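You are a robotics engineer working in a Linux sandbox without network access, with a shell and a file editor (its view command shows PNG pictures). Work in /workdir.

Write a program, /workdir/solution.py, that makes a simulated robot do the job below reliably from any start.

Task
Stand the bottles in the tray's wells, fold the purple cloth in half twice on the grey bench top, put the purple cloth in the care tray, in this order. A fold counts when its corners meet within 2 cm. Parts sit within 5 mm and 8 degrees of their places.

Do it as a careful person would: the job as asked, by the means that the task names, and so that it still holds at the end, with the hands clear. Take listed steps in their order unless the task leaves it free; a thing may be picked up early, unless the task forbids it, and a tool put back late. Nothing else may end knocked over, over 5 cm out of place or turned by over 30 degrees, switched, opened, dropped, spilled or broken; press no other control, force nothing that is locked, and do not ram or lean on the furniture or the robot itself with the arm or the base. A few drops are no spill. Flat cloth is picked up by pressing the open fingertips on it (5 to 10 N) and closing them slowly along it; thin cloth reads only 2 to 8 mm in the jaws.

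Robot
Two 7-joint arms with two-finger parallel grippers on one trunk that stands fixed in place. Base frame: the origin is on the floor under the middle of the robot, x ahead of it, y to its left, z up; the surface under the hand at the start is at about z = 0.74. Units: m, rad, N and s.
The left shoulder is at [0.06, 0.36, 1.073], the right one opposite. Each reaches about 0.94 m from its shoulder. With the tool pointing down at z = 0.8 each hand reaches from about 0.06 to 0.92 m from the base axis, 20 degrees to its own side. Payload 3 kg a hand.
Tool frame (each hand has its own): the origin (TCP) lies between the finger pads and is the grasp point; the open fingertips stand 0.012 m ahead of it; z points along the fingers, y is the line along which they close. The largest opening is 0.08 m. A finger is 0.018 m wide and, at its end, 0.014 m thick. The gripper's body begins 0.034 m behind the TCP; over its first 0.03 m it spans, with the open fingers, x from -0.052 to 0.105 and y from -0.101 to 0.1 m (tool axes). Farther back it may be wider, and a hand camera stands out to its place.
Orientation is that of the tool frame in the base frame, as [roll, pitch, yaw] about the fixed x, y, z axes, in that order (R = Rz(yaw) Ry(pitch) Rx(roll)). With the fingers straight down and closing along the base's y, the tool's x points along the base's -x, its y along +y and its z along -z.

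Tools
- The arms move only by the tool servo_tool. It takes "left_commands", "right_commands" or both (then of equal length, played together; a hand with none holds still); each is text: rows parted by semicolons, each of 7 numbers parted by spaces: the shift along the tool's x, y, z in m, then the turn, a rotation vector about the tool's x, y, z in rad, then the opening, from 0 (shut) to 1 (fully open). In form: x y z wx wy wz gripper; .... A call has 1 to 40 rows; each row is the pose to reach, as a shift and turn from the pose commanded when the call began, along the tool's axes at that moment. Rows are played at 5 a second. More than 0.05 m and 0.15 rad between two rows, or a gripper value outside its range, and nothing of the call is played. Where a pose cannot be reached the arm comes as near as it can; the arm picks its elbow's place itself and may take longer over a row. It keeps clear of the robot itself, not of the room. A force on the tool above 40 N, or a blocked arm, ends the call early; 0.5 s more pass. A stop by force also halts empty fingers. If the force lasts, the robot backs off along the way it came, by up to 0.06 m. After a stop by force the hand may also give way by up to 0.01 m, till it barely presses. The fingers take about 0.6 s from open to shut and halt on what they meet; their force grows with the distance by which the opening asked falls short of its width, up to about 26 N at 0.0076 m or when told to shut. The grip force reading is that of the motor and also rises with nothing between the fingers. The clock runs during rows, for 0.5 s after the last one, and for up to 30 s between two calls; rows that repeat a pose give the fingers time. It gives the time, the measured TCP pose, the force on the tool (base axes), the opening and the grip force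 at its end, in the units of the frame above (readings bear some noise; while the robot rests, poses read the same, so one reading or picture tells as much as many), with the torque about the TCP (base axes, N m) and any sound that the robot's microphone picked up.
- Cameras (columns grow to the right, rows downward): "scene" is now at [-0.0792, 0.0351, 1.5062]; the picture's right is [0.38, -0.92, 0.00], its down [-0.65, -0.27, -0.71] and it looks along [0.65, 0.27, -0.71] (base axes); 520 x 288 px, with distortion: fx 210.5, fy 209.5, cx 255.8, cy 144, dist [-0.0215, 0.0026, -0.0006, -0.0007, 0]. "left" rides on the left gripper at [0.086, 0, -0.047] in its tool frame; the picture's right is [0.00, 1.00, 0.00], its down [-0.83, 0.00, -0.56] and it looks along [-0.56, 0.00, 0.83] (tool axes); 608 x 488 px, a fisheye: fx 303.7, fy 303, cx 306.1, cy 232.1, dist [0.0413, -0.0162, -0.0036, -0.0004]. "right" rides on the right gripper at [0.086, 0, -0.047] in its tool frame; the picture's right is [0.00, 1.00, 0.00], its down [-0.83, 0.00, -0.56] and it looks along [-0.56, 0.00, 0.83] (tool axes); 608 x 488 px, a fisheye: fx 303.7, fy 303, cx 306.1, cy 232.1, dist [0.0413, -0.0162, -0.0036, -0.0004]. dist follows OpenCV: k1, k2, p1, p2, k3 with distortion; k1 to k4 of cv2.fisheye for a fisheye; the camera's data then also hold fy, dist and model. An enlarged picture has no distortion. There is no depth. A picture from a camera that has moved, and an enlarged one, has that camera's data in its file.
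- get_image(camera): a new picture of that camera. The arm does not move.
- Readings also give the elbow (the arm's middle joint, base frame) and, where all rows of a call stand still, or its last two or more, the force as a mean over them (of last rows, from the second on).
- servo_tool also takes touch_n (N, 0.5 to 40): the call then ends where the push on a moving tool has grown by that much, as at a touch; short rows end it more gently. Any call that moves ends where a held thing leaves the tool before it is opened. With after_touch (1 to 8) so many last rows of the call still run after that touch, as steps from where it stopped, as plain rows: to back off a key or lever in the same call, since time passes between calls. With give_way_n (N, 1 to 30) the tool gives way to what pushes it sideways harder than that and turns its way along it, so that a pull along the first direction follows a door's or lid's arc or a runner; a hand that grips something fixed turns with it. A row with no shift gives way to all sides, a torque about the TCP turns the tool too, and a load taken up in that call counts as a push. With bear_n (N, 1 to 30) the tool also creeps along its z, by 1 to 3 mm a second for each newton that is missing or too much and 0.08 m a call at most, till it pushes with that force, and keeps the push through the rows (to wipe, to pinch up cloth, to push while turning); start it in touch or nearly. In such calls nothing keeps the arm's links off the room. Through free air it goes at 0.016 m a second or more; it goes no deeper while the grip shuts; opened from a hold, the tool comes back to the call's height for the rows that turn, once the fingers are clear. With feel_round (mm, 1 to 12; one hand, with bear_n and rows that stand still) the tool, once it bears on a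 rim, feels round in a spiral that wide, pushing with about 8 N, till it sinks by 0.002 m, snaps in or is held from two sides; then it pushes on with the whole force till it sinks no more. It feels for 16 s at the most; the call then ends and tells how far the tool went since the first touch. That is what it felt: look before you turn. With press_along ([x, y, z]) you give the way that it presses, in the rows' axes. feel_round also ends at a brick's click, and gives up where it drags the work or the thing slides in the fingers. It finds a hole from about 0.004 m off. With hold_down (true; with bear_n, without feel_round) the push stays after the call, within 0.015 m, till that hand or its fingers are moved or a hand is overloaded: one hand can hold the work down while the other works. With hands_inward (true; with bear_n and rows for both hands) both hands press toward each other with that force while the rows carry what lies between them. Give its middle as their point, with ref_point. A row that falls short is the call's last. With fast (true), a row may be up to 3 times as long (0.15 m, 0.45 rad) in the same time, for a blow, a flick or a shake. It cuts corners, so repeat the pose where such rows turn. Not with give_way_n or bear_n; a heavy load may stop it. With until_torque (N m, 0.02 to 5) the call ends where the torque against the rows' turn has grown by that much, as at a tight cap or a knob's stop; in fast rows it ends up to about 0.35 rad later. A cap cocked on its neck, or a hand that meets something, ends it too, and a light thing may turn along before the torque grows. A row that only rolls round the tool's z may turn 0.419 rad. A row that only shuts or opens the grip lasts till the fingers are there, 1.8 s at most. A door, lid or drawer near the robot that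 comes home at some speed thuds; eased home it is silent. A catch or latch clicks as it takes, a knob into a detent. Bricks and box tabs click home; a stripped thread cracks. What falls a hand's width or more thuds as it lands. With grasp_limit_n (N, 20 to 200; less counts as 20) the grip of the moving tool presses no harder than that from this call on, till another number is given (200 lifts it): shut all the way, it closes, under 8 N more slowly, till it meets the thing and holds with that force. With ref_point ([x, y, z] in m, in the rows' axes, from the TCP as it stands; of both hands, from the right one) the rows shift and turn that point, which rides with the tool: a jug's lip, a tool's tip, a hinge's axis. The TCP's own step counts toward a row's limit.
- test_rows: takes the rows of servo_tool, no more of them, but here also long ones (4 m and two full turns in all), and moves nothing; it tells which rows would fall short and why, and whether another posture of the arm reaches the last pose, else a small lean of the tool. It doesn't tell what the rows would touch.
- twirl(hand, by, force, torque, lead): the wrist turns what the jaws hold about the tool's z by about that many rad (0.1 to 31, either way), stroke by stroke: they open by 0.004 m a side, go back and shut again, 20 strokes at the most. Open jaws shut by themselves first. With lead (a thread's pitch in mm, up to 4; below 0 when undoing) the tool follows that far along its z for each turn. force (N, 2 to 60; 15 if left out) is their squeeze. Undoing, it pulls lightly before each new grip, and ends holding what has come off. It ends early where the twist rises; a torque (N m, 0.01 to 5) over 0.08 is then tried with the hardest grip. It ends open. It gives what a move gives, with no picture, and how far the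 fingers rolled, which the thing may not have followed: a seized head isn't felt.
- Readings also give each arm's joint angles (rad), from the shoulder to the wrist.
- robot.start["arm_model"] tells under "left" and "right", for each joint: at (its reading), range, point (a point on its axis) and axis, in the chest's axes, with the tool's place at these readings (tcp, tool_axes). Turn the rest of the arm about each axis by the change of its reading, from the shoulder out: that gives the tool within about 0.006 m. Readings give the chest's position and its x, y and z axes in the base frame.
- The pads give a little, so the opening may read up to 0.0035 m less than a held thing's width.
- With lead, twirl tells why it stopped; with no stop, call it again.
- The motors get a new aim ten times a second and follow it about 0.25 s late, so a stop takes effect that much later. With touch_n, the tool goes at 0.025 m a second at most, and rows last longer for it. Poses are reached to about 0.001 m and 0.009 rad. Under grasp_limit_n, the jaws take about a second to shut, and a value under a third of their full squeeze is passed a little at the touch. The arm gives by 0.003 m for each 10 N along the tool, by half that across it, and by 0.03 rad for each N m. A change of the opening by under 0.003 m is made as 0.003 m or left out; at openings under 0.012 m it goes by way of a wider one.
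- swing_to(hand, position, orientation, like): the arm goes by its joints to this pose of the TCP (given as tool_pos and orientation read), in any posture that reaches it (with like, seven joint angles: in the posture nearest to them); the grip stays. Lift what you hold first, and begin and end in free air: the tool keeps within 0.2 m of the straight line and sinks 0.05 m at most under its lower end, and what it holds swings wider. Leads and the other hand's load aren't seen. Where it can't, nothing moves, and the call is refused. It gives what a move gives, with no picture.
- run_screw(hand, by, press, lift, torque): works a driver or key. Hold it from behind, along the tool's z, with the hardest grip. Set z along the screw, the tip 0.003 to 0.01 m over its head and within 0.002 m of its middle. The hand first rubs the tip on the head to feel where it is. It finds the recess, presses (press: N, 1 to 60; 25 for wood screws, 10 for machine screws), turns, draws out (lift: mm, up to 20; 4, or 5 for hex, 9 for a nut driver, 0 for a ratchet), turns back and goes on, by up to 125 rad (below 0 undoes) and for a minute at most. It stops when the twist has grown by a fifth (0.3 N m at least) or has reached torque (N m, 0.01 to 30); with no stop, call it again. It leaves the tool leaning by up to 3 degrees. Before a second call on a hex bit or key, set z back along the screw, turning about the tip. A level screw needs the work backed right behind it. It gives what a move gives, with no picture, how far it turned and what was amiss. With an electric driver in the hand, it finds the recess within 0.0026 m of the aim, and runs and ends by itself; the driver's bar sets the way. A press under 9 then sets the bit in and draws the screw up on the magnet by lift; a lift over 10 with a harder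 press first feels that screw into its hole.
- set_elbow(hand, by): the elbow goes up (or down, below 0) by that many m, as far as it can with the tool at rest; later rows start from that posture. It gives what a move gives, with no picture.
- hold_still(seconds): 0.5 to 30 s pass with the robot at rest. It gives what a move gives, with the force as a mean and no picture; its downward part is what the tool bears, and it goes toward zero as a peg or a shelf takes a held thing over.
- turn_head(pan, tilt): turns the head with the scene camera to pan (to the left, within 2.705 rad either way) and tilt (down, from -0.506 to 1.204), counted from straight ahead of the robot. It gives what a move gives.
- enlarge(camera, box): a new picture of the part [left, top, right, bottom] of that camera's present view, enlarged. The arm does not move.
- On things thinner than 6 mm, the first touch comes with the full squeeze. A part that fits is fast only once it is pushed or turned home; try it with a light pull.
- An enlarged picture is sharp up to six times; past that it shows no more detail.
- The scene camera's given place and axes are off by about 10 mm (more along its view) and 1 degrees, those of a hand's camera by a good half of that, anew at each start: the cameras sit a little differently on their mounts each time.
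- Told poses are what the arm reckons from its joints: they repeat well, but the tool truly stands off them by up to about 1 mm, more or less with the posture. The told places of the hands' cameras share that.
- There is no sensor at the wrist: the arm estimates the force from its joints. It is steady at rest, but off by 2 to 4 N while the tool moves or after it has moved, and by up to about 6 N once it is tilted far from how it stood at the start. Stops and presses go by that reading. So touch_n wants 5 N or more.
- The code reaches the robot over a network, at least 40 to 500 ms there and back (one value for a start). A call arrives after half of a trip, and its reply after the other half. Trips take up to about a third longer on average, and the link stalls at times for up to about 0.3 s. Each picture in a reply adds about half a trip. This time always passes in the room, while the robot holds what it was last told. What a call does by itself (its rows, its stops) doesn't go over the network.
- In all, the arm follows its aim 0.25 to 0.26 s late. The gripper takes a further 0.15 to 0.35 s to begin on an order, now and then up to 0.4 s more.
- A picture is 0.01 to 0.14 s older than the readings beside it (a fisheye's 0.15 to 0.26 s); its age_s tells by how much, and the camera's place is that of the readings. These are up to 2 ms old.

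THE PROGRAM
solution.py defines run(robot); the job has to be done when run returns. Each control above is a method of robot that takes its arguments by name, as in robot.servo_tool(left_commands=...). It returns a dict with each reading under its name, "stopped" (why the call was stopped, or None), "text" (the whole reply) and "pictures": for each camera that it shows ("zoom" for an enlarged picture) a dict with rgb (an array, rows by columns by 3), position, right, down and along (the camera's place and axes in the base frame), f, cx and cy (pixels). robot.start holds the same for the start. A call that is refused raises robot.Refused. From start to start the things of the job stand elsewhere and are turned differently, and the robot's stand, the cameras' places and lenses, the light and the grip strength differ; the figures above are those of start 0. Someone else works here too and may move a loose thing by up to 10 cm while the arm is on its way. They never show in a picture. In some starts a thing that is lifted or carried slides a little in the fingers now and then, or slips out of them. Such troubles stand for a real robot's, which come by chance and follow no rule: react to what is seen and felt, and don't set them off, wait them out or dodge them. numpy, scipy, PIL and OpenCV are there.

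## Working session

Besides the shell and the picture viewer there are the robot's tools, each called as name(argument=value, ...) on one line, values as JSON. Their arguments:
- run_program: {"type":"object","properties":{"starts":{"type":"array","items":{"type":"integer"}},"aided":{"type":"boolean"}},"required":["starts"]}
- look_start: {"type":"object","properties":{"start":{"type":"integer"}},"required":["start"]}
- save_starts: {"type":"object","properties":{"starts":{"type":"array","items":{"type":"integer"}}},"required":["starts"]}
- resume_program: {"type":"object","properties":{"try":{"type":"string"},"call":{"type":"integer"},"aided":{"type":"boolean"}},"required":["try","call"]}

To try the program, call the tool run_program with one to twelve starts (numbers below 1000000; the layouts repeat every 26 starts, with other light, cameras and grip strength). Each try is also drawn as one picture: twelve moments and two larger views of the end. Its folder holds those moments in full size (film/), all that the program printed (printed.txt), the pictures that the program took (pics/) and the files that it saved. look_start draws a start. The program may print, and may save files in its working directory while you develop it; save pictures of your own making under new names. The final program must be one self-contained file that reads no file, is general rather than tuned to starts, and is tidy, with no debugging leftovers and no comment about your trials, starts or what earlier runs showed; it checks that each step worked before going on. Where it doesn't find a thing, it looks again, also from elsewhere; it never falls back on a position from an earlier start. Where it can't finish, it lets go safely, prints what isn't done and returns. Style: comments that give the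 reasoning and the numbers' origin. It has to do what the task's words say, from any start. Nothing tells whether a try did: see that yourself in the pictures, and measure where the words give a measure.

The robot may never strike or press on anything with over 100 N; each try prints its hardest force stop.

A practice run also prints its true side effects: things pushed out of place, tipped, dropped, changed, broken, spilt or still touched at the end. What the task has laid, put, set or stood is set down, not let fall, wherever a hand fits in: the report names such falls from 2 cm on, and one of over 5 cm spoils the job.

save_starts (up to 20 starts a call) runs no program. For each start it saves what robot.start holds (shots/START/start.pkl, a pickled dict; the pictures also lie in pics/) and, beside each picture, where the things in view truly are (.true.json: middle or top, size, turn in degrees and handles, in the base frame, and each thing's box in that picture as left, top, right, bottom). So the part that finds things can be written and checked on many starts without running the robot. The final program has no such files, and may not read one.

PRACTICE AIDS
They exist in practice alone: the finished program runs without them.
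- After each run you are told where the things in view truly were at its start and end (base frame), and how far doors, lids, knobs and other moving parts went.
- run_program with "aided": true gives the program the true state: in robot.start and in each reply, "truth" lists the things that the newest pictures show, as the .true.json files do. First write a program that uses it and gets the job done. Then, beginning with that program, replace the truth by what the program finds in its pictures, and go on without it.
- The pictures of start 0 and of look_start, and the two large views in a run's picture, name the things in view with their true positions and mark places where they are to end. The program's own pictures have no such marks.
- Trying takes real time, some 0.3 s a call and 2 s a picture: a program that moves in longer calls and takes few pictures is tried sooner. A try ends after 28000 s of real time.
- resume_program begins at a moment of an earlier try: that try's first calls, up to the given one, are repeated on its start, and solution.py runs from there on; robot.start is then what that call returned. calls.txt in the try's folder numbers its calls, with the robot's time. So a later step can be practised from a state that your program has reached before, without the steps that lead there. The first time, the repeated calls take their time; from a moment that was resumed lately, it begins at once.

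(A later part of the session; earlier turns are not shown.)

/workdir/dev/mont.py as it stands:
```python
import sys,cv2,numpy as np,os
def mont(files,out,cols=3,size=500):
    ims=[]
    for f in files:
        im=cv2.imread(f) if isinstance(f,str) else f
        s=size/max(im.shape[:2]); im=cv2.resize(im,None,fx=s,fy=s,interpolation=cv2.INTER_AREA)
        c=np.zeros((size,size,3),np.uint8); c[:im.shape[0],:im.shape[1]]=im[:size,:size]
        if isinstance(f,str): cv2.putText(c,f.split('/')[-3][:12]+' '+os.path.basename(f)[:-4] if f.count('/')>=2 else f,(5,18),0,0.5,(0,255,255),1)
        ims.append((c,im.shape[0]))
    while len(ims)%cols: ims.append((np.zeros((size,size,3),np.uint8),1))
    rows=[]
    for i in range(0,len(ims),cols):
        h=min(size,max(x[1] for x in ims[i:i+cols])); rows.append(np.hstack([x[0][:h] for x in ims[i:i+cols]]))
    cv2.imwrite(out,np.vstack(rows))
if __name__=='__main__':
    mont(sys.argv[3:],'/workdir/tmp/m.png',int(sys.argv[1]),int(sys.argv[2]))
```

run_program(starts=[16,18,19,20,23,24,25,29,40,6,7,8], aided=true)

```text
start 16: the program ran to its end; ended at 629 s after 306 calls; force stops 0; side effects: none; picture: runs/061_start16/film.png
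truly, at the start (base frame, m): care tray middle [0.599, 0.427, 0.755], turned -148.0 degrees; polish bottle middle [0.486, -0.13, 0.795], turned -35.0 degrees; cleaner bottle middle [0.647, -0.068, 0.789], turned -119.0 degrees; oil bottle middle [0.736, 0.112, 0.783], turned 100.0 degrees; purple cloth middle [0.545, 0.129, 0.756], its own corners [[0.457, 0.142, 0.741], [0.477, 0.064, 0.748], [0.567, 0.149, 0.764], [0.498, 0.23, 0.741]], 24% lying open; grey bench top top [0.649, -0.467, 0.74], turned -90.0 degrees; tray top [0.584, 0.451, 0.745], turned -148.0 degrees; red lead middle [0.531, -0.245, 0.743]; red plug middle [0.431, -0.225, 0.746], turned -90.0 degrees; red plug middle [0.431, -0.265, 0.746], turned -90.0 degrees; yellow plug middle [0.431, -0.31, 0.746], turned -90.0 degrees; yellow lead middle [0.53, -0.33, 0.743]; yellow plug middle [0.431, -0.35, 0.746], turned -90.0 degrees
truly, at the end (base frame, m): care tray middle [0.599, 0.427, 0.755], turned -148.0 degrees; polish bottle middle [0.715, 0.37, 0.8], turned -31.0 degrees; cleaner bottle middle [0.654, 0.333, 0.794], turned -120.0 degrees; oil bottle middle [0.596, 0.294, 0.788], turned 102.0 degrees; purple cloth middle [0.586, 0.449, 0.749], its own corners [[0.485, 0.465, 0.747], [0.492, 0.469, 0.752], [0.491, 0.474, 0.752], [0.494, 0.465, 0.747]], 26% lying open; tray top [0.584, 0.451, 0.745], turned -148.0 degrees; orange lead middle [0.41, -0.56, 0.743]; orange plug middle [0.39, -0.46, 0.746], turned -180.0 degrees; orange plug middle [0.43, -0.46, 0.746], turned -180.0 degrees; modular synthesizer middle [0.57, -0.535, 0.772], turned -90.0 degrees; blue plug middle [0.431, -0.72, 0.746], turned -90.0 degrees; blue plug middle [0.431, -0.76, 0.746], turned -90.0 degrees; blue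 lead middle [0.53, -0.74, 0.743]; tape tray middle [0.17, 0.624, 0.757], turned 0.0 degrees; green plug middle [0.431, -0.805, 0.746], turned -90.0 degrees; yellow plug middle [0.431, -0.35, 0.746], turned -90.0 degrees
Done.

start 18: the program ran to its end; ended at 542 s after 290 calls; force stops 0; side effects: none; picture: runs/061_start18/film.png
truly, at the start (base frame, m): care tray middle [0.639, 0.429, 0.755], turned 136.0 degrees; polish bottle middle [0.634, -0.099, 0.795], turned -158.0 degrees; cleaner bottle middle [0.842, -0.013, 0.789], turned 169.0 degrees; oil bottle middle [0.525, 0.013, 0.783], turned 164.0 degrees; purple cloth middle [0.545, 0.116, 0.759], its own corners [[0.47, 0.151, 0.755], [0.491, 0.058, 0.745], [0.621, 0.123, 0.745], [0.491, 0.184, 0.741]], 20% lying open; tray top [0.658, 0.449, 0.745], turned 136.0 degrees; orange lead middle [0.46, -0.51, 0.743]; blue plug middle [0.481, -0.67, 0.746], turned -90.0 degrees; orange plug middle [0.44, -0.411, 0.746], turned 180.0 degrees; orange plug middle [0.48, -0.411, 0.746], turned -180.0 degrees; modular synthesizer middle [0.62, -0.485, 0.772], turned -90.0 degrees; blue plug middle [0.481, -0.71, 0.746], turned -90.0 degrees; blue lead middle [0.58, -0.69, 0.743]; green plug middle [0.481, -0.755, 0.746], turned -90.0 degrees; green plug middle [0.481, -0.795, 0.746], turned -90.0 degrees; yellow plug middle [0.481, -0.3, 0.746], turned -90.0 degrees
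truly, at the end (base frame, m): care tray middle [0.639, 0.429, 0.755], turned 136.0 degrees; polish bottle middle [0.611, 0.302, 0.8], turned -149.0 degrees; cleaner bottle middle [0.56, 0.352, 0.794], turned 157.0 degrees; oil bottle middle [0.511, 0.399, 0.788], turned -109.0 degrees; purple cloth middle [0.654, 0.451, 0.749], its own corners [[0.759, 0.453, 0.747], [0.748, 0.453, 0.751], [0.752, 0.45, 0.75], [0.748, 0.447, 0.747]], 26% lying open; tray top [0.658, 0.449, 0.745], turned 136.0 degrees; orange lead middle [0.46, -0.51, 0.743]; blue plug middle [0.481, -0.67, 0.746], turned -90.0 degrees; blue plug middle [0.481, -0.71, 0.746], turned -90.0 degrees; orange plug middle [0.44, -0.411, 0.746], turned 180.0 degrees; orange plug middle [0.48, -0.411, 0.746], turned -180.0 degrees; tape tray middle [0.22, 0.674, 0.757], turned 0.0 degrees; green plug middle [0.481, -0.755, 0.746], turned -90.0 degrees; modular synthesizer middle [0.62, -0.485, 0.772], turned -90.0 degrees; blue lead middle [0.58, -0.69, 0.743]; green plug middle [0.481, -0.795, 0.746], turned -90.0 degrees
Done.

start 19: the program ran to its end; ended at 705 s after 370 calls; force stops 0; side effects: none; picture: runs/061_start19/film.png
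truly, at the start (base frame, m): care tray middle [0.659, 0.353, 0.755], turned -3.0 degrees; polish bottle middle [0.733, -0.132, 0.795], turned 137.0 degrees; cleaner bottle middle [0.796, -0.195, 0.789], turned 87.0 degrees; oil bottle middle [0.652, -0.105, 0.783], turned 124.0 degrees; purple cloth middle [0.674, 0.065, 0.757], its own corners [[0.574, 0.066, 0.741], [0.597, -0.003, 0.743], [0.708, 0.102, 0.763], [0.651, 0.163, 0.741]], 24% lying open; tray top [0.658, 0.326, 0.745], turned -3.0 degrees; orange lead middle [0.51, -0.56, 0.743]; orange plug middle [0.49, -0.461, 0.746], turned 180.0 degrees; blue plug middle [0.531, -0.72, 0.746], turned -90.0 degrees; orange plug middle [0.53, -0.461, 0.746], turned -180.0 degrees; blue plug middle [0.531, -0.76, 0.746], turned -90.0 degrees; green plug middle [0.531, -0.805, 0.746], turned -90.0 degrees; modular synthesizer middle [0.67, -0.535, 0.772], turned -90.0 degrees; blue lead middle [0.63, -0.74, 0.743]; yellow plug middle [0.531, -0.35, 0.746], turned -90.0 degrees; green plug middle [0.531, -0.845, 0.746], turned -90.0 degrees
truly, at the end (base frame, m): care tray middle [0.659, 0.353, 0.755], turned -3.0 degrees; polish bottle middle [0.596, 0.467, 0.8], turned 143.0 degrees; cleaner bottle middle [0.669, 0.464, 0.794], turned 87.0 degrees; oil bottle middle [0.738, 0.46, 0.788], turned 125.0 degrees; purple cloth middle [0.659, 0.326, 0.747], its own corners [[0.726, 0.257, 0.756], [0.723, 0.251, 0.751], [0.725, 0.253, 0.746], [0.726, 0.254, 0.746]], 26% lying open; tray top [0.658, 0.326, 0.745], turned -3.0 degrees; orange lead middle [0.51, -0.56, 0.743]; tape tray middle [0.27, 0.624, 0.757], turned 0.0 degrees; orange plug middle [0.49, -0.461, 0.746], turned 180.0 degrees; orange plug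 middle [0.53, -0.461, 0.746], turned -180.0 degrees; blue plug middle [0.531, -0.72, 0.746], turned -90.0 degrees; blue plug middle [0.531, -0.76, 0.746], turned -90.0 degrees; modular synthesizer middle [0.67, -0.535, 0.772], turned -90.0 degrees; green plug middle [0.531, -0.805, 0.746], turned -90.0 degrees; yellow plug middle [0.531, -0.35, 0.746], turned -90.0 degrees
Done.

start 20: the program ran to its end; ended at 757 s after 390 calls; force stops 0; side effects: none; picture: runs/061_start20/film.png
truly, at the start (base frame, m): care tray middle [0.61, 0.382, 0.755], turned 139.0 degrees; polish bottle middle [0.649, -0.102, 0.795], turned -106.0 degrees; cleaner bottle middle [0.584, -0.007, 0.789], turned 80.0 degrees; oil bottle middle [0.737, -0.028, 0.783], turned 149.0 degrees; purple cloth middle [0.694, 0.134, 0.758], its own corners [[0.595, 0.138, 0.753], [0.621, 0.06, 0.75], [0.733, 0.157, 0.757], [0.644, 0.219, 0.741]], 24% lying open; tray top [0.628, 0.404, 0.745], turned 139.0 degrees; red lead middle [0.631, -0.245, 0.743]; red plug middle [0.531, -0.225, 0.746], turned -90.0 degrees; red plug middle [0.531, -0.265, 0.746], turned -90.0 degrees; yellow lead middle [0.63, -0.33, 0.743]; yellow plug middle [0.531, -0.31, 0.746], turned -90.0 degrees; yellow plug middle [0.531, -0.35, 0.746], turned -90.0 degrees; orange plug middle [0.53, -0.461, 0.746], turned -180.0 degrees; orange plug middle [0.49, -0.461, 0.746], turned 180.0 degrees; modular synthesizer middle [0.67, -0.535, 0.772], turned -90.0 degrees
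truly, at the end (base frame, m): care tray middle [0.61, 0.383, 0.755], turned 139.0 degrees; polish bottle middle [0.59, 0.254, 0.8], turned -98.0 degrees; cleaner bottle middle [0.535, 0.302, 0.794], turned -39.0 degrees; oil bottle middle [0.483, 0.347, 0.788], turned 142.0 degrees; purple cloth middle [0.629, 0.408, 0.75], its own corners [[0.727, 0.412, 0.75], [0.724, 0.416, 0.752], [0.729, 0.422, 0.746], [0.719, 0.416, 0.748]], 27% lying open; tray top [0.628, 0.404, 0.745], turned 139.0 degrees; orange lead middle [0.51, -0.56, 0.743]; tape tray middle [0.27, 0.624, 0.757], turned 0.0 degrees; orange plug middle [0.49, -0.461, 0.746], turned 180.0 degrees; orange plug middle [0.53, -0.461, 0.746], turned -180.0 degrees; blue plug middle [0.531, -0.72, 0.746], turned -90.0 degrees; blue plug middle [0.531, -0.76, 0.746], turned -90.0 degrees; modular synthesizer middle [0.67, -0.535, 0.772], turned -90.0 degrees; green plug middle [0.531, -0.805, 0.746], turned -90.0 degrees; yellow plug middle [0.531, -0.35, 0.746], turned -90.0 degrees; tape case middle [0.1, 0.631, 0.774], turned 6.0 degrees
Setback: stopped in row 8 (left hand): the held thing left the tool; the commanded pose is now the measured one
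Done.

start 23: the program ran to its end; ended at 1139 s after 530 calls; force stops 0; side effects: none; picture: runs/061_start23/film.png
truly, at the start (base frame, m): care tray middle [0.602, 0.398, 0.755], turned 105.0 degrees; polish bottle middle [0.535, -0.075, 0.795], turned -149.0 degrees; cleaner bottle middle [0.467, -0.114, 0.789], turned 21.0 degrees; oil bottle middle [0.818, -0.013, 0.783], turned 14.0 degrees; purple cloth middle [0.612, 0.162, 0.757], its own corners [[0.527, 0.186, 0.741], [0.528, 0.103, 0.747], [0.638, 0.182, 0.776], [0.568, 0.241, 0.741]], 23% lying open; grey bench top top [0.699, -0.417, 0.74], turned -90.0 degrees; tray top [0.629, 0.405, 0.745], turned 105.0 degrees; red plug middle [0.481, -0.175, 0.746], turned -90.0 degrees; red plug middle [0.481, -0.215, 0.746], turned -90.0 degrees; red lead middle [0.581, -0.195, 0.743]; yellow plug middle [0.481, -0.26, 0.746], turned -90.0 degrees; yellow plug middle [0.481, -0.3, 0.746], turned -90.0 degrees; yellow lead middle [0.58, -0.28, 0.743]
truly, at the end (base frame, m): care tray middle [0.602, 0.398, 0.755], turned 105.0 degrees; polish bottle middle [0.513, 0.304, 0.8], turned -149.0 degrees; cleaner bottle middle [0.495, 0.373, 0.794], turned -8.0 degrees; oil bottle middle [0.477, 0.438, 0.788], turned -32.0 degrees; purple cloth middle [0.634, 0.408, 0.75], its own corners [[0.716, 0.352, 0.748], [0.712, 0.352, 0.751], [0.714, 0.353, 0.755], [0.722, 0.357, 0.746]], 26% lying open; tray top [0.629, 0.405, 0.745], turned 105.0 degrees; orange lead middle [0.46, -0.51, 0.743]; blue plug middle [0.481, -0.67, 0.746], turned -90.0 degrees; blue plug middle [0.481, -0.71, 0.746], turned -90.0 degrees; orange plug middle [0.44, -0.411, 0.746], turned 180.0 degrees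; orange plug middle [0.48, -0.411, 0.746], turned -180.0 degrees; green plug middle [0.481, -0.755, 0.746], turned -90.0 degrees; tape tray middle [0.22, 0.674, 0.757], turned 0.0 degrees; modular synthesizer middle [0.62, -0.485, 0.772], turned -90.0 degrees; blue lead middle [0.58, -0.69, 0.743]; green plug middle [0.481, -0.795, 0.746], turned -90.0 degrees
Done.

start 24: the program ran to its end; ended at 635 s after 292 calls; force stops 0; side effects: none; picture: runs/061_start24/film.png
truly, at the start (base frame, m): care tray middle [0.608, 0.404, 0.755], turned 108.0 degrees; polish bottle middle [0.494, -0.088, 0.795], turned 94.0 degrees; cleaner bottle middle [0.657, -0.049, 0.789], turned -62.0 degrees; oil bottle middle [0.753, -0.101, 0.783], turned 136.0 degrees; purple cloth middle [0.64, 0.088, 0.757], its own corners [[0.568, 0.134, 0.741], [0.578, 0.024, 0.741], [0.731, 0.119, 0.746], [0.619, 0.187, 0.741]], 26% lying open; tray top [0.634, 0.413, 0.745], turned 108.0 degrees; red plug middle [0.531, -0.175, 0.746], turned -90.0 degrees; red plug middle [0.531, -0.215, 0.746], turned -90.0 degrees; yellow plug middle [0.531, -0.26, 0.746], turned -90.0 degrees; red lead middle [0.631, -0.195, 0.743]; yellow plug middle [0.531, -0.3, 0.746], turned -90.0 degrees
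truly, at the end (base frame, m): care tray middle [0.608, 0.404, 0.755], turned 108.0 degrees; polish bottle middle [0.523, 0.306, 0.8], turned 100.0 degrees; cleaner bottle middle [0.501, 0.374, 0.794], turned -82.0 degrees; oil bottle middle [0.48, 0.438, 0.788], turned 130.0 degrees; purple cloth middle [0.641, 0.403, 0.749], its own corners [[0.716, 0.392, 0.747], [0.707, 0.352, 0.746], [0.725, 0.363, 0.746], [0.726, 0.371, 0.761]], 25% lying open; tray top [0.634, 0.413, 0.745], turned 108.0 degrees; orange lead middle [0.51, -0.51, 0.743]; tape tray middle [0.27, 0.674, 0.757], turned 0.0 degrees; blue plug middle [0.531, -0.67, 0.746], turned -90.0 degrees; blue plug middle [0.531, -0.71, 0.746], turned -90.0 degrees; orange plug middle [0.49, -0.411, 0.746], turned 180.0 degrees; orange plug middle [0.53, -0.411, 0.746], turned -180.0 degrees; green plug middle [0.531, -0.755, 0.746], turned -90.0 degrees; green plug middle [0.531, -0.795, 0.746], turned -90.0 degrees; modular synthesizer middle [0.67, -0.485, 0.772], turned -90.0 degrees; blue lead middle [0.63, -0.69, 0.743]
Done.

start 25: the program ran to its end; ended at 544 s after 270 calls; force stops 0; side effects: none; picture: runs/061_start25/film.png
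truly, at the start (base frame, m): care tray middle [0.624, 0.49, 0.755], turned -178.0 degrees; polish bottle middle [0.464, -0.1, 0.795], turned 101.0 degrees; cleaner bottle middle [0.705, -0.025, 0.789], turned 141.0 degrees; oil bottle middle [0.373, -0.042, 0.783], turned 106.0 degrees; purple cloth middle [0.592, 0.118, 0.758], its own corners [[0.494, 0.071, 0.743], [0.572, 0.037, 0.741], [0.63, 0.15, 0.741], [0.591, 0.226, 0.741]], 29% lying open; grey bench top top [0.649, -0.467, 0.74], turned -90.0 degrees; tray top [0.623, 0.518, 0.745], turned -178.0 degrees; red lead middle [0.531, -0.245, 0.743]; red plug middle [0.431, -0.225, 0.746], turned -90.0 degrees; red plug middle [0.431, -0.265, 0.746], turned -90.0 degrees; yellow lead middle [0.53, -0.33, 0.743]; yellow plug middle [0.431, -0.31, 0.746], turned -90.0 degrees; yellow plug middle [0.431, -0.35, 0.746], turned -90.0 degrees; tape tray middle [0.17, 0.624, 0.757], turned 0.0 degrees
truly, at the end (base frame, m): care tray middle [0.624, 0.49, 0.755], turned -178.0 degrees; polish bottle middle [0.696, 0.383, 0.8], turned 106.0 degrees; cleaner bottle middle [0.624, 0.38, 0.794], turned 140.0 degrees; oil bottle middle [0.556, 0.376, 0.788], turned 103.0 degrees; purple cloth middle [0.624, 0.518, 0.751], its own corners [[0.55, 0.585, 0.752], [0.558, 0.584, 0.749], [0.548, 0.576, 0.748], [0.548, 0.579, 0.746]], 26% lying open; tray top [0.623, 0.518, 0.745], turned -178.0 degrees; orange lead middle [0.41, -0.56, 0.743]; orange plug middle [0.39, -0.46, 0.746], turned -180.0 degrees; orange plug middle [0.43, -0.46, 0.746], turned -180.0 degrees; modular synthesizer middle [0.57, -0.535, 0.772], turned -90.0 degrees; blue plug middle [0.431, -0.72, 0.746], turned -90.0 degrees; blue plug middle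 [0.431, -0.76, 0.746], turned -90.0 degrees; blue lead middle [0.53, -0.74, 0.743]; tape tray middle [0.17, 0.624, 0.757], turned 0.0 degrees; green plug middle [0.431, -0.805, 0.746], turned -90.0 degrees; yellow plug middle [0.431, -0.35, 0.746], turned -90.0 degrees
Done.

start 29: the program ran to its end; ended at 597 s after 321 calls; force stops 0; side effects: none; picture: runs/061_start29/film.png
truly, at the start (base frame, m): care tray middle [0.746, 0.313, 0.755], turned 87.0 degrees; polish bottle middle [0.476, -0.16, 0.795], turned 118.0 degrees; cleaner bottle middle [0.638, -0.03, 0.789], turned -16.0 degrees; oil bottle middle [0.704, -0.005, 0.783], turned 14.0 degrees; purple cloth middle [0.55, 0.069, 0.756], its own corners [[0.444, 0.05, 0.741], [0.5, -0.019, 0.741], [0.631, 0.099, 0.741], [0.512, 0.186, 0.742]], 27% lying open; tray top [0.773, 0.312, 0.745], turned 87.0 degrees; red plug middle [0.481, -0.225, 0.746], turned -90.0 degrees; red lead middle [0.581, -0.245, 0.743]; red plug middle [0.481, -0.265, 0.746], turned -90.0 degrees; yellow plug middle [0.481, -0.31, 0.746], turned -90.0 degrees; yellow lead middle [0.58, -0.33, 0.743]; yellow plug middle [0.481, -0.35, 0.746], turned -90.0 degrees; orange plug middle [0.48, -0.46, 0.746], turned -180.0 degrees; orange plug middle [0.44, -0.46, 0.746], turned -180.0 degrees
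truly, at the end (base frame, m): care tray middle [0.746, 0.313, 0.755], turned 87.0 degrees; polish bottle middle [0.632, 0.25, 0.8], turned 124.0 degrees; cleaner bottle middle [0.637, 0.322, 0.794], turned 26.0 degrees; oil bottle middle [0.639, 0.39, 0.788], turned -34.0 degrees; purple cloth middle [0.781, 0.303, 0.749], its own corners [[0.84, 0.229, 0.751], [0.853, 0.227, 0.746], [0.846, 0.225, 0.747], [0.836, 0.231, 0.748]], 27% lying open; tray top [0.773, 0.312, 0.745], turned 87.0 degrees; orange lead middle [0.46, -0.56, 0.743]; orange plug middle [0.44, -0.46, 0.746], turned -180.0 degrees; orange plug middle [0.48, -0.46, 0.746], turned -180.0 degrees; blue plug middle [0.481, -0.72, 0.746], turned -90.0 degrees; tape tray middle [0.22, 0.624, 0.757], turned 0.0 degrees; modular synthesizer middle [0.62, -0.535, 0.772], turned -90.0 degrees; blue plug middle [0.481, -0.76, 0.746], turned -90.0 degrees; green plug middle [0.481, -0.805, 0.746], turned -90.0 degrees; yellow plug middle [0.481, -0.35, 0.746], turned -90.0 degrees; blue lead middle [0.58, -0.74, 0.743]
Done.

start 40: the program ran to its end; ended at 859 s after 363 calls; force stops 0; side effects: none; picture: runs/061_start40/film.png
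truly, at the start (base frame, m): care tray middle [0.556, 0.352, 0.755], turned -103.0 degrees; polish bottle middle [0.499, -0.058, 0.795], turned 70.0 degrees; cleaner bottle middle [0.814, -0.129, 0.789], turned -174.0 degrees; oil bottle middle [0.682, -0.057, 0.783], turned 102.0 degrees; purple cloth middle [0.575, 0.121, 0.756], its own corners [[0.475, 0.118, 0.741], [0.553, 0.063, 0.741], [0.674, 0.123, 0.741], [0.526, 0.202, 0.75]], 26% lying open; grey bench top top [0.649, -0.467, 0.74], turned -90.0 degrees; tray top [0.529, 0.358, 0.745], turned -103.0 degrees; red lead middle [0.531, -0.245, 0.743]; red plug middle [0.431, -0.225, 0.746], turned -90.0 degrees; red plug middle [0.431, -0.265, 0.746], turned -90.0 degrees; yellow lead middle [0.53, -0.33, 0.743]; yellow plug middle [0.431, -0.31, 0.746], turned -90.0 degrees; yellow plug middle [0.431, -0.35, 0.746], turned -90.0 degrees
truly, at the end (base frame, m): care tray middle [0.556, 0.352, 0.755], turned -103.0 degrees; polish bottle middle [0.679, 0.392, 0.8], turned 71.0 degrees; cleaner bottle middle [0.663, 0.323, 0.794], turned -178.0 degrees; oil bottle middle [0.647, 0.256, 0.788], turned 103.0 degrees; purple cloth middle [0.529, 0.358, 0.749], its own corners [[0.444, 0.306, 0.746], [0.448, 0.31, 0.749], [0.443, 0.306, 0.751], [0.447, 0.305, 0.756]], 25% lying open; tray top [0.529, 0.358, 0.745], turned -103.0 degrees; orange lead middle [0.41, -0.56, 0.743]; orange plug middle [0.39, -0.46, 0.746], turned -180.0 degrees; orange plug middle [0.43, -0.46, 0.746], turned -180.0 degrees; modular synthesizer middle [0.57, -0.535, 0.772], turned -90.0 degrees; blue plug middle [0.431, -0.72, 0.746], turned -90.0 degrees; blue plug middle [0.431, -0.76, 0.746], turned -90.0 degrees; blue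 lead middle [0.53, -0.74, 0.743]; tape tray middle [0.17, 0.624, 0.757], turned 0.0 degrees; green plug middle [0.431, -0.805, 0.746], turned -90.0 degrees; yellow plug middle [0.431, -0.35, 0.746], turned -90.0 degrees
Setback: stopped in row 12 (left hand): the held thing left the tool; the commanded pose is now the measured one
Done.

start 6: the program ran to its end; ended at 604 s after 310 calls; force stops 0; side effects: none; picture: runs/061_start6/film.png
truly, at the start (base frame, m): care tray middle [0.784, 0.434, 0.755], turned 153.0 degrees; polish bottle middle [0.553, 0.056, 0.795], turned 112.0 degrees; cleaner bottle middle [0.704, -0.104, 0.789], turned 104.0 degrees; oil bottle middle [0.666, 0.043, 0.783], turned -44.0 degrees; purple cloth middle [0.728, 0.154, 0.756], its own corners [[0.64, 0.201, 0.741], [0.653, 0.111, 0.741], [0.801, 0.112, 0.741], [0.731, 0.245, 0.744]], 27% lying open; grey bench top top [0.799, -0.417, 0.74], turned -90.0 degrees; tray top [0.797, 0.459, 0.745], turned 153.0 degrees; red plug middle [0.581, -0.175, 0.746], turned -90.0 degrees; red plug middle [0.581, -0.215, 0.746], turned -90.0 degrees; yellow plug middle [0.581, -0.26, 0.746], turned -90.0 degrees
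truly, at the end (base frame, m): care tray middle [0.784, 0.434, 0.755], turned 153.0 degrees; polish bottle middle [0.795, 0.305, 0.8], turned 105.0 degrees; cleaner bottle middle [0.731, 0.339, 0.794], turned 104.0 degrees; oil bottle middle [0.671, 0.369, 0.788], turned -49.0 degrees; purple cloth middle [0.809, 0.466, 0.748], its own corners [[0.766, 0.559, 0.748], [0.765, 0.55, 0.75], [0.768, 0.555, 0.75], [0.767, 0.556, 0.749]], 26% lying open; tray top [0.797, 0.459, 0.745], turned 153.0 degrees; tape tray middle [0.32, 0.674, 0.757], turned 0.0 degrees; orange lead middle [0.56, -0.51, 0.743]; blue plug middle [0.581, -0.67, 0.746], turned -90.0 degrees; orange plug middle [0.54, -0.411, 0.746], turned 180.0 degrees; blue plug middle [0.581, -0.71, 0.746], turned -90.0 degrees; tape case middle [0.15, 0.681, 0.774], turned 6.0 degrees; orange plug middle [0.58, -0.411, 0.746], turned -180.0 degrees; green plug middle [0.581, -0.755, 0.746], turned -90.0 degrees
Done.

start 7: the program ran to its end; ended at 522 s after 308 calls; force stops 0; side effects: none; picture: runs/061_start7/film.png
truly, at the start (base frame, m): care tray middle [0.669, 0.377, 0.755], turned 121.0 degrees; polish bottle middle [0.595, -0.158, 0.795], turned -15.0 degrees; cleaner bottle middle [0.803, -0.143, 0.789], turned 26.0 degrees; oil bottle middle [0.812, 0.0, 0.783], turned -47.0 degrees; purple cloth middle [0.624, 0.105, 0.756], its own corners [[0.548, 0.161, 0.741], [0.537, 0.069, 0.743], [0.671, 0.06, 0.741], [0.64, 0.199, 0.75]], 28% lying open; grey bench top top [0.749, -0.467, 0.74], turned -90.0 degrees; tray top [0.693, 0.392, 0.745], turned 121.0 degrees; red plug middle [0.531, -0.225, 0.746], turned -90.0 degrees; red plug middle [0.531, -0.265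, 0.746], turned -90.0 degrees; red lead middle [0.631, -0.245, 0.743]; yellow plug middle [0.531, -0.31, 0.746], turned -90.0 degrees; yellow plug middle [0.531, -0.35, 0.746], turned -90.0 degrees; yellow lead middle [0.63, -0.33, 0.743]
truly, at the end (base frame, m): care tray middle [0.669, 0.378, 0.755], turned 121.0 degrees; polish bottle middle [0.609, 0.262, 0.8], turned -15.0 degrees; cleaner bottle middle [0.571, 0.325, 0.794], turned 10.0 degrees; oil bottle middle [0.535, 0.383, 0.788], turned -53.0 degrees; purple cloth middle [0.693, 0.39, 0.749], its own corners [[0.791, 0.378, 0.746], [0.788, 0.38, 0.75], [0.793, 0.369, 0.75], [0.785, 0.375, 0.747]], 26% lying open; tray top [0.693, 0.392, 0.745], turned 121.0 degrees; orange lead middle [0.51, -0.56, 0.743]; tape tray middle [0.27, 0.624, 0.757], turned 0.0 degrees; orange plug middle [0.49, -0.46, 0.746], turned -180.0 degrees; orange plug middle [0.53, -0.46, 0.746], turned -180.0 degrees; blue plug middle [0.531, -0.72, 0.746], turned -90.0 degrees; blue plug middle [0.531, -0.76, 0.746], turned -90.0 degrees; modular synthesizer middle [0.67, -0.535, 0.772], turned -90.0 degrees; green plug middle [0.531, -0.805, 0.746], turned -90.0 degrees; yellow plug middle [0.531, -0.35, 0.746], turned -90.0 degrees
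Done.

start 8: the program ran to its end; ended at 638 s after 312 calls; force stops 0; side effects: none; picture: runs/061_start8/film.png
truly, at the start (base frame, m): care tray middle [0.601, 0.406, 0.755], turned -7.0 degrees; polish bottle middle [0.44, -0.143, 0.795], turned 33.0 degrees; cleaner bottle middle [0.544, -0.14, 0.789], turned -28.0 degrees; oil bottle middle [0.342, 0.063, 0.783], turned -58.0 degrees; purple cloth middle [0.601, 0.074, 0.758], its own corners [[0.528, 0.1, 0.741], [0.544, 0.006, 0.745], [0.625, 0.083, 0.778], [0.545, 0.162, 0.741]], 24% lying open; grey bench top top [0.649, -0.467, 0.74], turned -90.0 degrees; tray top [0.598, 0.378, 0.745], turned -7.0 degrees; red lead middle [0.531, -0.245, 0.743]; red plug middle [0.431, -0.225, 0.746], turned -90.0 degrees; yellow lead middle [0.53, -0.33, 0.743]; red plug middle [0.431, -0.265, 0.746], turned -90.0 degrees; yellow plug middle [0.431, -0.31, 0.746], turned -90.0 degrees
truly, at the end (base frame, m): care tray middle [0.601, 0.406, 0.755], turned -7.0 degrees; polish bottle middle [0.546, 0.524, 0.8], turned 23.0 degrees; cleaner bottle middle [0.618, 0.516, 0.794], turned -24.0 degrees; oil bottle middle [0.686, 0.507, 0.788], turned -56.0 degrees; purple cloth middle [0.597, 0.378, 0.75], its own corners [[0.657, 0.303, 0.751], [0.655, 0.302, 0.754], [0.66, 0.299, 0.746], [0.647, 0.298, 0.749]], 26% lying open; tray top [0.598, 0.378, 0.745], turned -7.0 degrees; orange lead middle [0.41, -0.56, 0.743]; orange plug middle [0.39, -0.461, 0.746], turned 180.0 degrees; orange plug middle [0.43, -0.461, 0.746], turned -180.0 degrees; modular synthesizer middle [0.57, -0.535, 0.772], turned -90.0 degrees; blue plug middle [0.431, -0.72, 0.746], turned -90.0 degrees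; blue plug middle [0.431, -0.76, 0.746], turned -90.0 degrees; blue lead middle [0.53, -0.74, 0.743]; tape tray middle [0.17, 0.624, 0.757], turned 0.0 degrees; green plug middle [0.431, -0.805, 0.746], turned -90.0 degrees; yellow plug middle [0.431, -0.35, 0.746], turned -90.0 degrees
Done.
```

```bash
cd /workdir; python3 dev/fs.py 061; for s in 24 23; do echo == $s; grep -E "^VIEW|^TOOK|^LETGO|SETBACK|^MID" runs/061_start$s/log.txt | cut -c1-220; done
```

```text
061_start16  fold_sheet creep   6   0  -1 | long  -4 side  -7 dz   1  ||  creep   2   0   0 | long  -4 side   4 dz   1 rect 151 x 302
061_start16  fold_strip creep  -2   0   0 | long  10 side  -2 dz   4  ||  max 15  ||  end 11 rect 153 x 156
061_start18  fold_sheet creep   2   0   0 | long  -5 side  -8 dz   1  ||  creep   2   0  -1 | long   4 side   4 dz   0 rect 149 x 300
061_start18  fold_strip creep   6   0   0 | long   0 side   3 dz   3  ||  max  9  ||  end 12 rect 150 x 155
061_start19  fold_sheet creep   0   0   1 | long   5 side   0 dz   3  ||  creep  12   0   0 | long   1 side   5 dz   0 rect 150 x 302
061_start19  fold_strip creep  11   0   0 | long   0 side   3 dz   6  ||  max 10  ||  end 10 rect 152 x 154
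061_start20  fold_sheet creep   2   0   0 | long  -7 side  -6 dz  11  ||  creep   2   0   0 | long   0 side   0 dz   3 rect 149 x 304
061_start20  fold_strip creep   2   0   0 | long   8 side  -1 dz   3  ||  max 13  ||  end 11 rect 153 x 156
061_start23  fold_sheet creep  17   0   0 | long -19 side  -4 dz   6  ||  creep  -3   0  16 | long -11 side  -5 dz -13 rect 159 x 303
061_start23  fold_sheet creep   3   0  -1 | long  -3 side  -4 dz   7  ||  creep   0   0   0 | long   1 side   7 dz   4 rect 150 x 298
061_start23  fold_strip creep   3   0   0 | long   0 side   0 dz   7  ||  max  9  ||  end 12 rect 150 x 155
061_start24  fold_sheet creep   5   0   3 | long  -9 side  29 dz   6  ||  creep  -1   0   0 | long  -2 side  -5 dz   8 rect 149 x 281
061_start24  fold_strip creep   0   0   0 | long  11 side  12 dz  11  ||  max 35  ||  end 41 rect 143 x 152
061_start25  fold_sheet creep   2   0   0 | long   3 side  -3 dz   4  ||  creep   3   0   0 | long  -3 side   9 dz   1 rect 150 x 299
061_start25  fold_strip creep  -1   0   0 | long  10 side  -3 dz   1  ||  max 13  ||  end 12 rect 150 x 153
061_start29  fold_sheet creep   3   0   0 | long  -1 side  -4 dz   5  ||  creep   7   0   0 | long  -7 side   5 dz   4 rect 151 x 300
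061_start29  fold_strip creep   3   0   0 | long  -2 side  -4 dz   5  ||  max 10  ||  end 17 rect 149 x 156
061_start40  fold_sheet creep   0   0   1 | long  -2 side  -5 dz   9  ||  creep   6   0   0 | long   1 side   6 dz   9 rect 149 x 301
061_start40  fold_strip creep   2   0   0 | long   4 side   3 dz   3  ||  max  9  ||  end 10 rect 153 x 155
061_start6   fold_sheet creep   2   0   0 | long  -3 side  -5 dz   1  ||  creep   0   0   0 | long  -2 side   4 dz   1 rect 151 x 297
061_start6   fold_strip creep   3   0   0 | long   0 side  -2 dz   1  ||  max  4  ||  end  9 rect 150 x 154
061_start7   fold_sheet creep   2   0   0 | long  -5 side  -5 dz   1  ||  creep   4   0   0 | long   2 side   3 dz   0 rect 150 x 299
061_start7   fold_strip creep   5   0   0 | long   7 side   2 dz   4  ||  max 13  ||  end 12 rect 153 x 155
061_start8   fold_sheet creep   1   0   1 | long -10 side  -4 dz   1  ||  creep   0   0   1 | long   3 side  10 dz   0 rect 151 x 306
061_start8   fold_strip creep   4   0   1 | long  -5 side   6 dz   9  ||  max 17  ||  end 13 rect 153 x 155
== 24
VIEW v0 #113 f0 t=212 area 0.27 rect 163 x 167 fill 0.82 [[568,134,1],[578,24,1],[731,119,6],[619,187,1]] gaps 110 180 131 74 164 168
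LETGO [([0.701, 0.14 , 0.769]), ([ 0.701, -0.091,  0.768])] [0.0022, 0.0067] [[563,64,1],[731,-96,2],[622,141,1],[606,158,1]] gaps 232 261 23 103 97 283
VIEW v1 #131 f0 t=265 area 0.37 rect 173 x 289 fill 0.62 [[561,63,1],[738,-89,1],[620,142,1],[603,160,2]] gaps 233 259 25 106 99 283
LETGO [([0.702, 0.118, 0.768]), ([ 0.7  , -0.071,  0.767])] [0.0012, 0.0029] [[694,149,19],[708,-96,13],[486,4,9],[462,141,1]] gaps 245 244 139 233 254 342
VIEW v2 #148 f0 t=311 area 0.69 rect 254 x 267 fill 0.85 [[702,152,12],[705,-98,1],[485,4,9],[462,141,1]] gaps 250 243 139 241 263 341
LETGO [([0.703, 0.127, 0.769]), ([ 0.701, -0.076,  0.768])] [0.0019, 0.0017] [[681,128,9],[504,178,3],[470,-100,9],[683,-114,3]] gaps 184 280 214 242 311 342
VIEW v3 #166 f0 t=360 area 0.79 rect 260 x 279 fill 0.92 [[675,129,7],[504,179,3],[471,-99,9],[683,-110,2]] gaps 178 280 212 239 306 340
VIEW v4 #175 f0 t=384 area 0.76 rect 259 x 278 fill 0.89 [[564,133,7],[395,167,-2],[387,-114,8],[608,-102,3]] gaps 173 281 221 239 304 343
TOOK [([0.392, 0.141, 0.773]), ([ 0.392, -0.096,  0.773])] [0.0024, 0.0019] [[552,135,6],[392,159,42],[386,-106,41],[598,-99,4]] gaps 166 265 215 238 295 332
MID [[459,156,8],[582,164,150],[578,-109,153],[433,-83,1]] gaps 188 273 212 241 325 325
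MID [[454,158,7],[501,184,53],[474,-87,55],[435,-83,1]] gaps 71 272 67 242 250 280
MID [[449,159,11],[484,186,32],[461,-85,34],[436,-82,1]] gaps 49 272 42 242 245 274
LETGO [([0.478, 0.168, 0.764]), ([ 0.462, -0.075,  0.764])] [0.0024, 0.0019] [[449,159,11],[484,186,32],[461,-85,34],[436,-82,1]] gaps 49 272 42 242 245 274
VIEW v5 #210 f1 t=449 area 0.48 rect 149 x 281 fill 0.96 [[446,159,3],[455,188,9],[438,-87,9],[436,-82,1]] gaps 31 276 10 241 246 271
VIEW v6 #217 f1 t=468 area 0.48 rect 148 x 281 fill 0.96 [[662,94,2],[692,86,7],[416,93,9],[421,96,1]] gaps 31 276 10 241 246 271
VIEW v7 #224 f1 t=486 area 0.48 rect 149 x 282 fill 0.97 [[635,91,3],[664,81,8],[387,95,8],[392,97,0]] gaps 31 277 10 243 248 273
TOOK [([0.393, 0.078, 0.773]), ([ 0.392, -0.044,  0.774])] [0.0024, 0.0022] [[624,90,3],[652,80,8],[389,96,37],[392,97,31]] gaps 30 265 7 234 238 262
MID [[624,90,3],[652,80,8],[514,95,147],[515,97,141]] gaps 30 196 6 176 181 192
MID [[624,90,2],[653,80,7],[612,97,49],[611,99,43]] gaps 31 61 6 44 49 58
MID [[623,90,1],[655,75,4],[627,97,30],[627,98,24]] gaps 35 44 6 25 30 41
LETGO [([0.627, 0.079, 0.766]), ([ 0.632, -0.044,  0.764])] [0.0024, 0.0022] [[623,90,1],[655,75,4],[627,97,30],[627,98,24]] gaps 35 44 6 25 30 41
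VIEW v8 #258 f2 t=547 area 0.25 rect 143 x 152 fill 0.97 [[623,91,2],[655,76,1],[655,93,9],[645,98,17]] gaps 35 19 14 28 33 29
VIEW v9 #265 f2 t=570 area 0.25 rect 142 x 153 fill 0.98 [[421,5,2],[412,39,1],[398,26,8],[402,15,15]] gaps 35 20 14 25 32 30
VIEW v10 #272 f2 t=583 area 0.25 rect 143 x 153 fill 0.97 [[405,5,2],[394,38,1],[381,25,8],[385,14,16]] gaps 35 20 14 26 32 30
TOOK [([0.392, 0.024, 0.774])] [0.0036] [[400,4,22],[389,39,37],[379,20,49],[384,11,50]] gaps 40 25 10 33 38 31
LETGO [([0.694, 0.38 , 0.789])] [0.0036] [[698,399,37],[689,364,53],[705,374,66],[703,385,66]] gaps 40 23 11 33 39 28
VIEW v11 #291 f2 t=631 area 0.25 rect 143 x 154 fill 0.97 [[716,392,7],[707,352,6],[725,363,6],[726,371,21]] gaps 41 21 17 27 30 31
== 23
VIEW v0 #122 f0 t=210 area 0.24 rect 153 x 189 fill 0.70 [[527,186,1],[528,103,7],[638,182,36],[568,241,1]] gaps 83 138 98 69 116 144
VIEW v1 #129 f0 t=227 area 0.26 rect 155 x 199 fill 0.70 [[515,116,1],[449,72,1],[559,-10,21],[595,81,1]] gaps 79 139 100 87 135 146
LETGO [([0.652, 0.133, 0.768]), ([ 0.653, -0.094,  0.768])] [0.0026, 0.0019] [[643,181,26],[523,56,2],[672,-83,46],[476,-8,1]] gaps 175 208 215 253 266 79
VIEW v2 #145 f0 t=272 area 0.42 rect 225 x 293 fill 0.53 [[680,184,7],[523,57,2],[702,-106,21],[476,-8,1]] gaps 202 243 247 280 291 80
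LETGO [([0.651, 0.134, 0.767]), ([ 0.65 , -0.095,  0.766])] [0.0019, 0.0016] [[635,155,8],[619,-28,14],[436,-5,22],[620,-106,13]] gaps 184 185 210 261 256 78
VIEW v3 #162 f0 t=320 area 0.37 rect 224 x 263 fill 0.53 [[620,167,7],[622,-26,10],[438,-3,23],[613,-103,6]] gaps 193 186 202 270 250 78
LETGO [([0.653, 0.129, 0.768]), ([ 0.652, -0.088,  0.767])] [0.0022, 0.0019] [[645,160,12],[521,47,1],[397,-30,6],[648,-109,30]] gaps 168 146 264 270 312 203
VIEW v4 #179 f0 t=360 area 0.60 rect 257 x 279 fill 0.70 [[666,164,2],[521,47,1],[397,-30,6],[611,-101,3]] gaps 186 146 225 271 332 173
LETGO [([0.652, 0.127, 0.768]), ([ 0.652, -0.093,  0.768])] [0.0019, 0.0019] [[410,-129,1],[414,161,1],[644,160,10],[649,-89,7]] gaps 290 230 249 242 372 343
VIEW v5 #196 f0 t=409 area 0.86 rect 264 x 290 fill 0.95 [[410,-129,1],[414,161,1],[633,159,15],[658,-84,1]] gaps 290 219 245 252 365 346
VIEW v6 #204 f0 t=428 area 0.87 rect 264 x 291 fill 0.95 [[334,-122,-2],[337,167,-2],[554,169,14],[588,-74,1]] gaps 289 218 246 259 365 348
TOOK [([0.343, 0.148, 0.774]), ([ 0.343, -0.102,  0.774])] [0.0019, 0.0019] [[338,-118,41],[338,161,41],[545,171,14],[583,-72,1]] gaps 279 209 246 252 357 340
MID [[530,-117,151],[529,155,152],[380,170,1],[411,-94,23]] gaps 272 213 267 176 357 304
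MID [[440,-107,53],[421,164,53],[376,170,1],[412,-93,22]] gaps 272 69 266 44 289 259
MID [[431,-105,32],[400,166,32],[358,166,1],[412,-98,26]] gaps 273 52 271 21 282 264
MID [[548,-112,163],[516,158,164],[365,164,1],[412,-96,23]] gaps 272 222 265 196 369 309
MID [[442,-111,53],[406,159,54],[361,165,1],[414,-94,22]] gaps 272 70 265 45 292 255
MID [[436,-107,32],[385,160,33],[346,163,1],[417,-93,21]] gaps 272 51 266 26 286 255
MID [[547,-112,174],[510,157,175],[359,162,1],[408,-99,23]] gaps 272 230 266 206 375 315
MID [[438,-113,53],[399,157,54],[354,162,1],[410,-97,23]] gaps 273 70 266 44 292 256
MID [[433,-110,32],[377,157,32],[337,160,0],[413,-94,21]] gaps 273 51 266 28 288 254
LETGO [([0.379, 0.144, 0.764]), ([ 0.43 , -0.095,  0.764])] [0.0019, 0.0019] [[433,-110,32],[377,157,32],[337,160,0],[413,-94,21]] gaps 273 51 266 28 288 254
VIEW v7 #263 f1 t=510 area 0.55 rect 159 x 303 fill 0.96 [[408,-117,12],[356,156,7],[337,160,1],[397,-112,25]] gaps 278 20 280 18 286 272
VIEW v8 #270 f0 t=524 area 0.55 rect 159 x 301 fill 0.97 [[487,-118,12],[433,154,6],[413,156,2],[476,-113,25]] gaps 277 20 277 18 284 271
LETGO [([0.654, 0.141, 0.769]), ([ 0.653, -0.102,  0.768])] [0.0016, 0.0026] [[590,-133,7],[561,157,1],[494,131,3],[585,-126,26]] gaps 292 72 274 21 281 285
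VIEW v9 #291 f0 t=579 area 0.55 rect 178 x 302 fill 0.86 [[588,-132,7],[562,157,1],[494,131,3],[584,-125,26]] gaps 290 73 272 21 279 284
LETGO [([0.654, 0.143, 0.769]), ([ 0.654, -0.102,  0.768])] [0.0019, 0.0019] [[570,-109,7],[582,136,1],[641,180,24],[522,-41,27]] gaps 245 77 251 86 298 189
VIEW v10 #307 f0 t=625 area 0.39 rect 161 x 320 fill 0.63 [[568,-108,5],[581,136,1],[648,186,1],[520,-42,27]] gaps 244 84 263 85 305 190
LETGO [([0.651, 0.136, 0.767]), ([ 0.65 , -0.089,  0.766])] [0.0019, 0.0026] [[604,-91,1],[554,131,1],[586,209,4],[587,10,27]] gaps 228 84 200 106 301 128
VIEW v11 #328 f0 t=676 area 0.31 rect 133 x 330 fill 0.59 [[597,-82,1],[557,128,1],[590,204,5],[584,6,27]] gaps 214 83 199 93 286 128
LETGO [([0.651, 0.13 , 0.768]), ([ 0.651, -0.093,  0.768])] [0.0019, 0.0016] [[637,-59,29],[595,142,4],[473,124,14],[619,39,36]] gaps 207 124 170 100 246 110
VIEW v12 #344 f0 t=721 area 0.32 rect 193 x 261 fill 0.53 [[635,-58,33],[597,140,3],[474,123,15],[620,37,36]] gaps 204 125 171 96 243 111
LETGO [([0.651, 0.13 , 0.767]), ([ 0.652, -0.085,  0.768])] [0.0019, 0.0032] [[640,-65,30],[627,154,17],[480,158,1],[655,35,37]] gaps 220 148 217 101 276 124
VIEW v13 #361 f0 t=761 area 0.36 rect 209 x 264 fill 0.55 [[634,-67,38],[618,152,2],[479,158,1],[658,35,36]] gaps 223 139 220 105 276 128
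LETGO [([0.651, 0.104, 0.767]), ([ 0.651, -0.063,  0.766])] [0.0022, 0.0016] [[410,43,1],[634,76,18],[639,-82,36],[397,-83,1]] gaps 227 159 245 127 263 286
VIEW v14 #383 f0 t=818 area 0.65 rect 219 x 281 fill 0.89 [[410,43,1],[654,71,11],[631,-77,29],[400,-83,1]] gaps 246 151 233 126 253 297
LETGO [([0.651, 0.141, 0.768]), ([ 0.65 , -0.101,  0.767])] [0.0016, 0.0086] [[417,172,1],[430,-123,3],[630,-106,3],[627,174,10]] gaps 295 201 280 210 350 356
VIEW v15 #405 f0 t=878 area 0.84 rect 255 x 299 fill 0.93 [[417,172,1],[432,-123,3],[630,-106,14],[636,178,7]] gaps 295 199 284 219 350 364
VIEW v16 #413 f0 t=898 area 0.85 rect 258 x 295 fill 0.94 [[337,167,-5],[338,-126,-3],[542,-119,12],[557,166,7]] gaps 293 205 285 220 352 365
TOOK [([0.343, 0.146, 0.774]), ([ 0.343, -0.105,  0.773])] [0.0019, 0.0019] [[337,162,43],[337,-119,41],[532,-118,12],[542,168,6]] gaps 281 197 286 208 343 354
MID [[527,158,154],[525,-115,152],[385,-125,4],[388,166,1]] gaps 273 204 291 207 350 347
MID [[428,159,55],[421,-114,54],[385,-125,4],[387,166,1]] gaps 273 63 291 68 292 287
MID [[413,160,35],[407,-114,33],[385,-125,4],[384,167,1]] gaps 274 38 292 45 288 284
LETGO [([0.413, 0.144, 0.764]), ([ 0.407, -0.101,  0.764])] [0.0019, 0.0019] [[413,160,35],[407,-114,33],[385,-125,4],[384,167,1]] gaps 274 38 292 45 288 284
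VIEW v17 #448 f1 t=960 area 0.52 rect 150 x 298 fill 0.97 [[388,163,8],[384,-118,7],[385,-125,3],[385,167,1]] gaps 281 8 292 9 288 285
VIEW v18 #455 f1 t=978 area 0.52 rect 151 x 298 fill 0.96 [[653,92,3],[370,90,7],[363,89,3],[656,96,1]] gaps 283 8 293 5 290 286
VIEW v19 #462 f1 t=995 area 0.52 rect 151 x 299 fill 0.96 [[627,87,2],[343,89,7],[337,89,3],[631,91,1]] gaps 284 7 294 6 290 288
TOOK [([0.342, 0.075, 0.774]), ([ 0.342, -0.048,  0.774])] [0.0022, 0.0022] [[613,91,2],[339,86,36],[337,89,38],[616,96,1]] gaps 276 4 282 6 278 279
MID [[613,91,2],[475,85,146],[474,88,149],[616,96,1]] gaps 200 4 205 6 202 203
MID [[614,92,2],[580,89,49],[579,92,52],[616,96,1]] gaps 58 4 63 5 61 60
MID [[619,91,1],[597,90,27],[596,93,31],[617,96,1]] gaps 34 5 37 5 38 33
LETGO [([0.597, 0.079, 0.764]), ([ 0.602, -0.044,  0.764])] [0.0022, 0.0022] [[619,91,1],[597,90,27],[596,93,31],[617,96,1]] gaps 34 5 37 5 38 33
VIEW v20 #496 f2 t=1056 area 0.26 rect 150 x 155 fill 0.95 [[619,91,1],[618,93,7],[619,95,10],[617,96,1]] gaps 6 4 9 5 10 7
VIEW v21 #503 f2 t=1077 area 0.27 rect 149 x 155 fill 0.96 [[354,22,1],[353,21,7],[351,19,9],[351,18,1]] gaps 6 3 8 5 9 7
VIEW v22 #510 f2 t=1089 area 0.27 rect 150 x 155 fill 0.96 [[334,25,-2],[332,24,5],[331,22,8],[331,21,-4]] gaps 7 4 12 5 11 10
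TOOK [([0.343, 0.021, 0.773])] [0.0032] [[337,25,42],[335,24,45],[333,22,48],[336,20,42]] gaps 4 4 7 5 8 5
LETGO [([0.687, 0.372, 0.789])] [0.0032] [[688,365,58],[690,365,62],[692,365,65],[693,372,59]] gaps 4 4 9 9 8 8
VIEW v23 #529 f2 t=1135 area 0.27 rect 153 x 154 fill 0.97 [[716,352,8],[712,352,11],[714,353,15],[722,357,6]] gaps 5 5 13 8 7 12
```

```bash
cd /workdir && R=runs/061_start24; Q=runs/061_start23; python3 dev/mont.py 4 440 $R/snap01.png $R/snap02.png $R/snap03.png $R/snap05.png $Q/snap04.png $Q/snap05.png $Q/snap07.png $Q/snap15.png; grep -E "see_corner|^stretch" $R/log.txt | head -12;  grep -E "see_corner|^stretch" $Q/log.txt | head -14
```

```text
stretch () -> 0.2280
stretch () -> 0.1862
stretch () -> 0.1996
stretch () -> 0.2440
see_corner (left, [0.43  0.169], [-1.  1.]) -> [0.456 0.177]
see_corner (right, [ 0.43  -0.121], [-1. -1.]) -> [ 0.437 -0.085]
see_corner (left, [0.456 0.177], [-1.  1.]) -> [0.452 0.179]
see_corner (right, [ 0.437 -0.085], [-1. -1.]) -> [ 0.438 -0.084]
see_corner (left, [0.452 0.179], [-1.  1.]) -> [0.451 0.179]
see_corner (right, [ 0.438 -0.084], [-1. -1.]) -> [ 0.438 -0.084]
see_corner (left, [0.658 0.09 ], [1. 1.]) -> [0.647 0.088]
see_corner (right, [ 0.664 -0.047], [ 1. -1.]) -> [ 0.657 -0.039]
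stretch () -> 0.2351
stretch () -> 0.2242
stretch () -> 0.2151
stretch () -> 0.2206
stretch () -> 0.2440
see_corner (left, [0.381 0.165], [-1.  1.]) -> [0.382 0.169]
see_corner (right, [ 0.382 -0.125], [-1. -1.]) -> [ 0.399 -0.109]
see_corner (left, [0.382 0.169], [-1.  1.]) -> [0.377 0.168]
see_corner (right, [ 0.399 -0.109], [-1. -1.]) -> [ 0.403 -0.106]
see_corner (left, [0.377 0.168], [-1.  1.]) -> [0.36  0.166]
see_corner (right, [ 0.403 -0.106], [-1. -1.]) -> [ 0.414 -0.109]
see_corner (left, [0.36  0.166], [-1.  1.]) -> [0.367 0.163]
see_corner (right, [ 0.414 -0.109], [-1. -1.]) -> [ 0.4   -0.113]
see_corner (left, [0.367 0.163], [-1.  1.]) -> [0.363 0.164]
```

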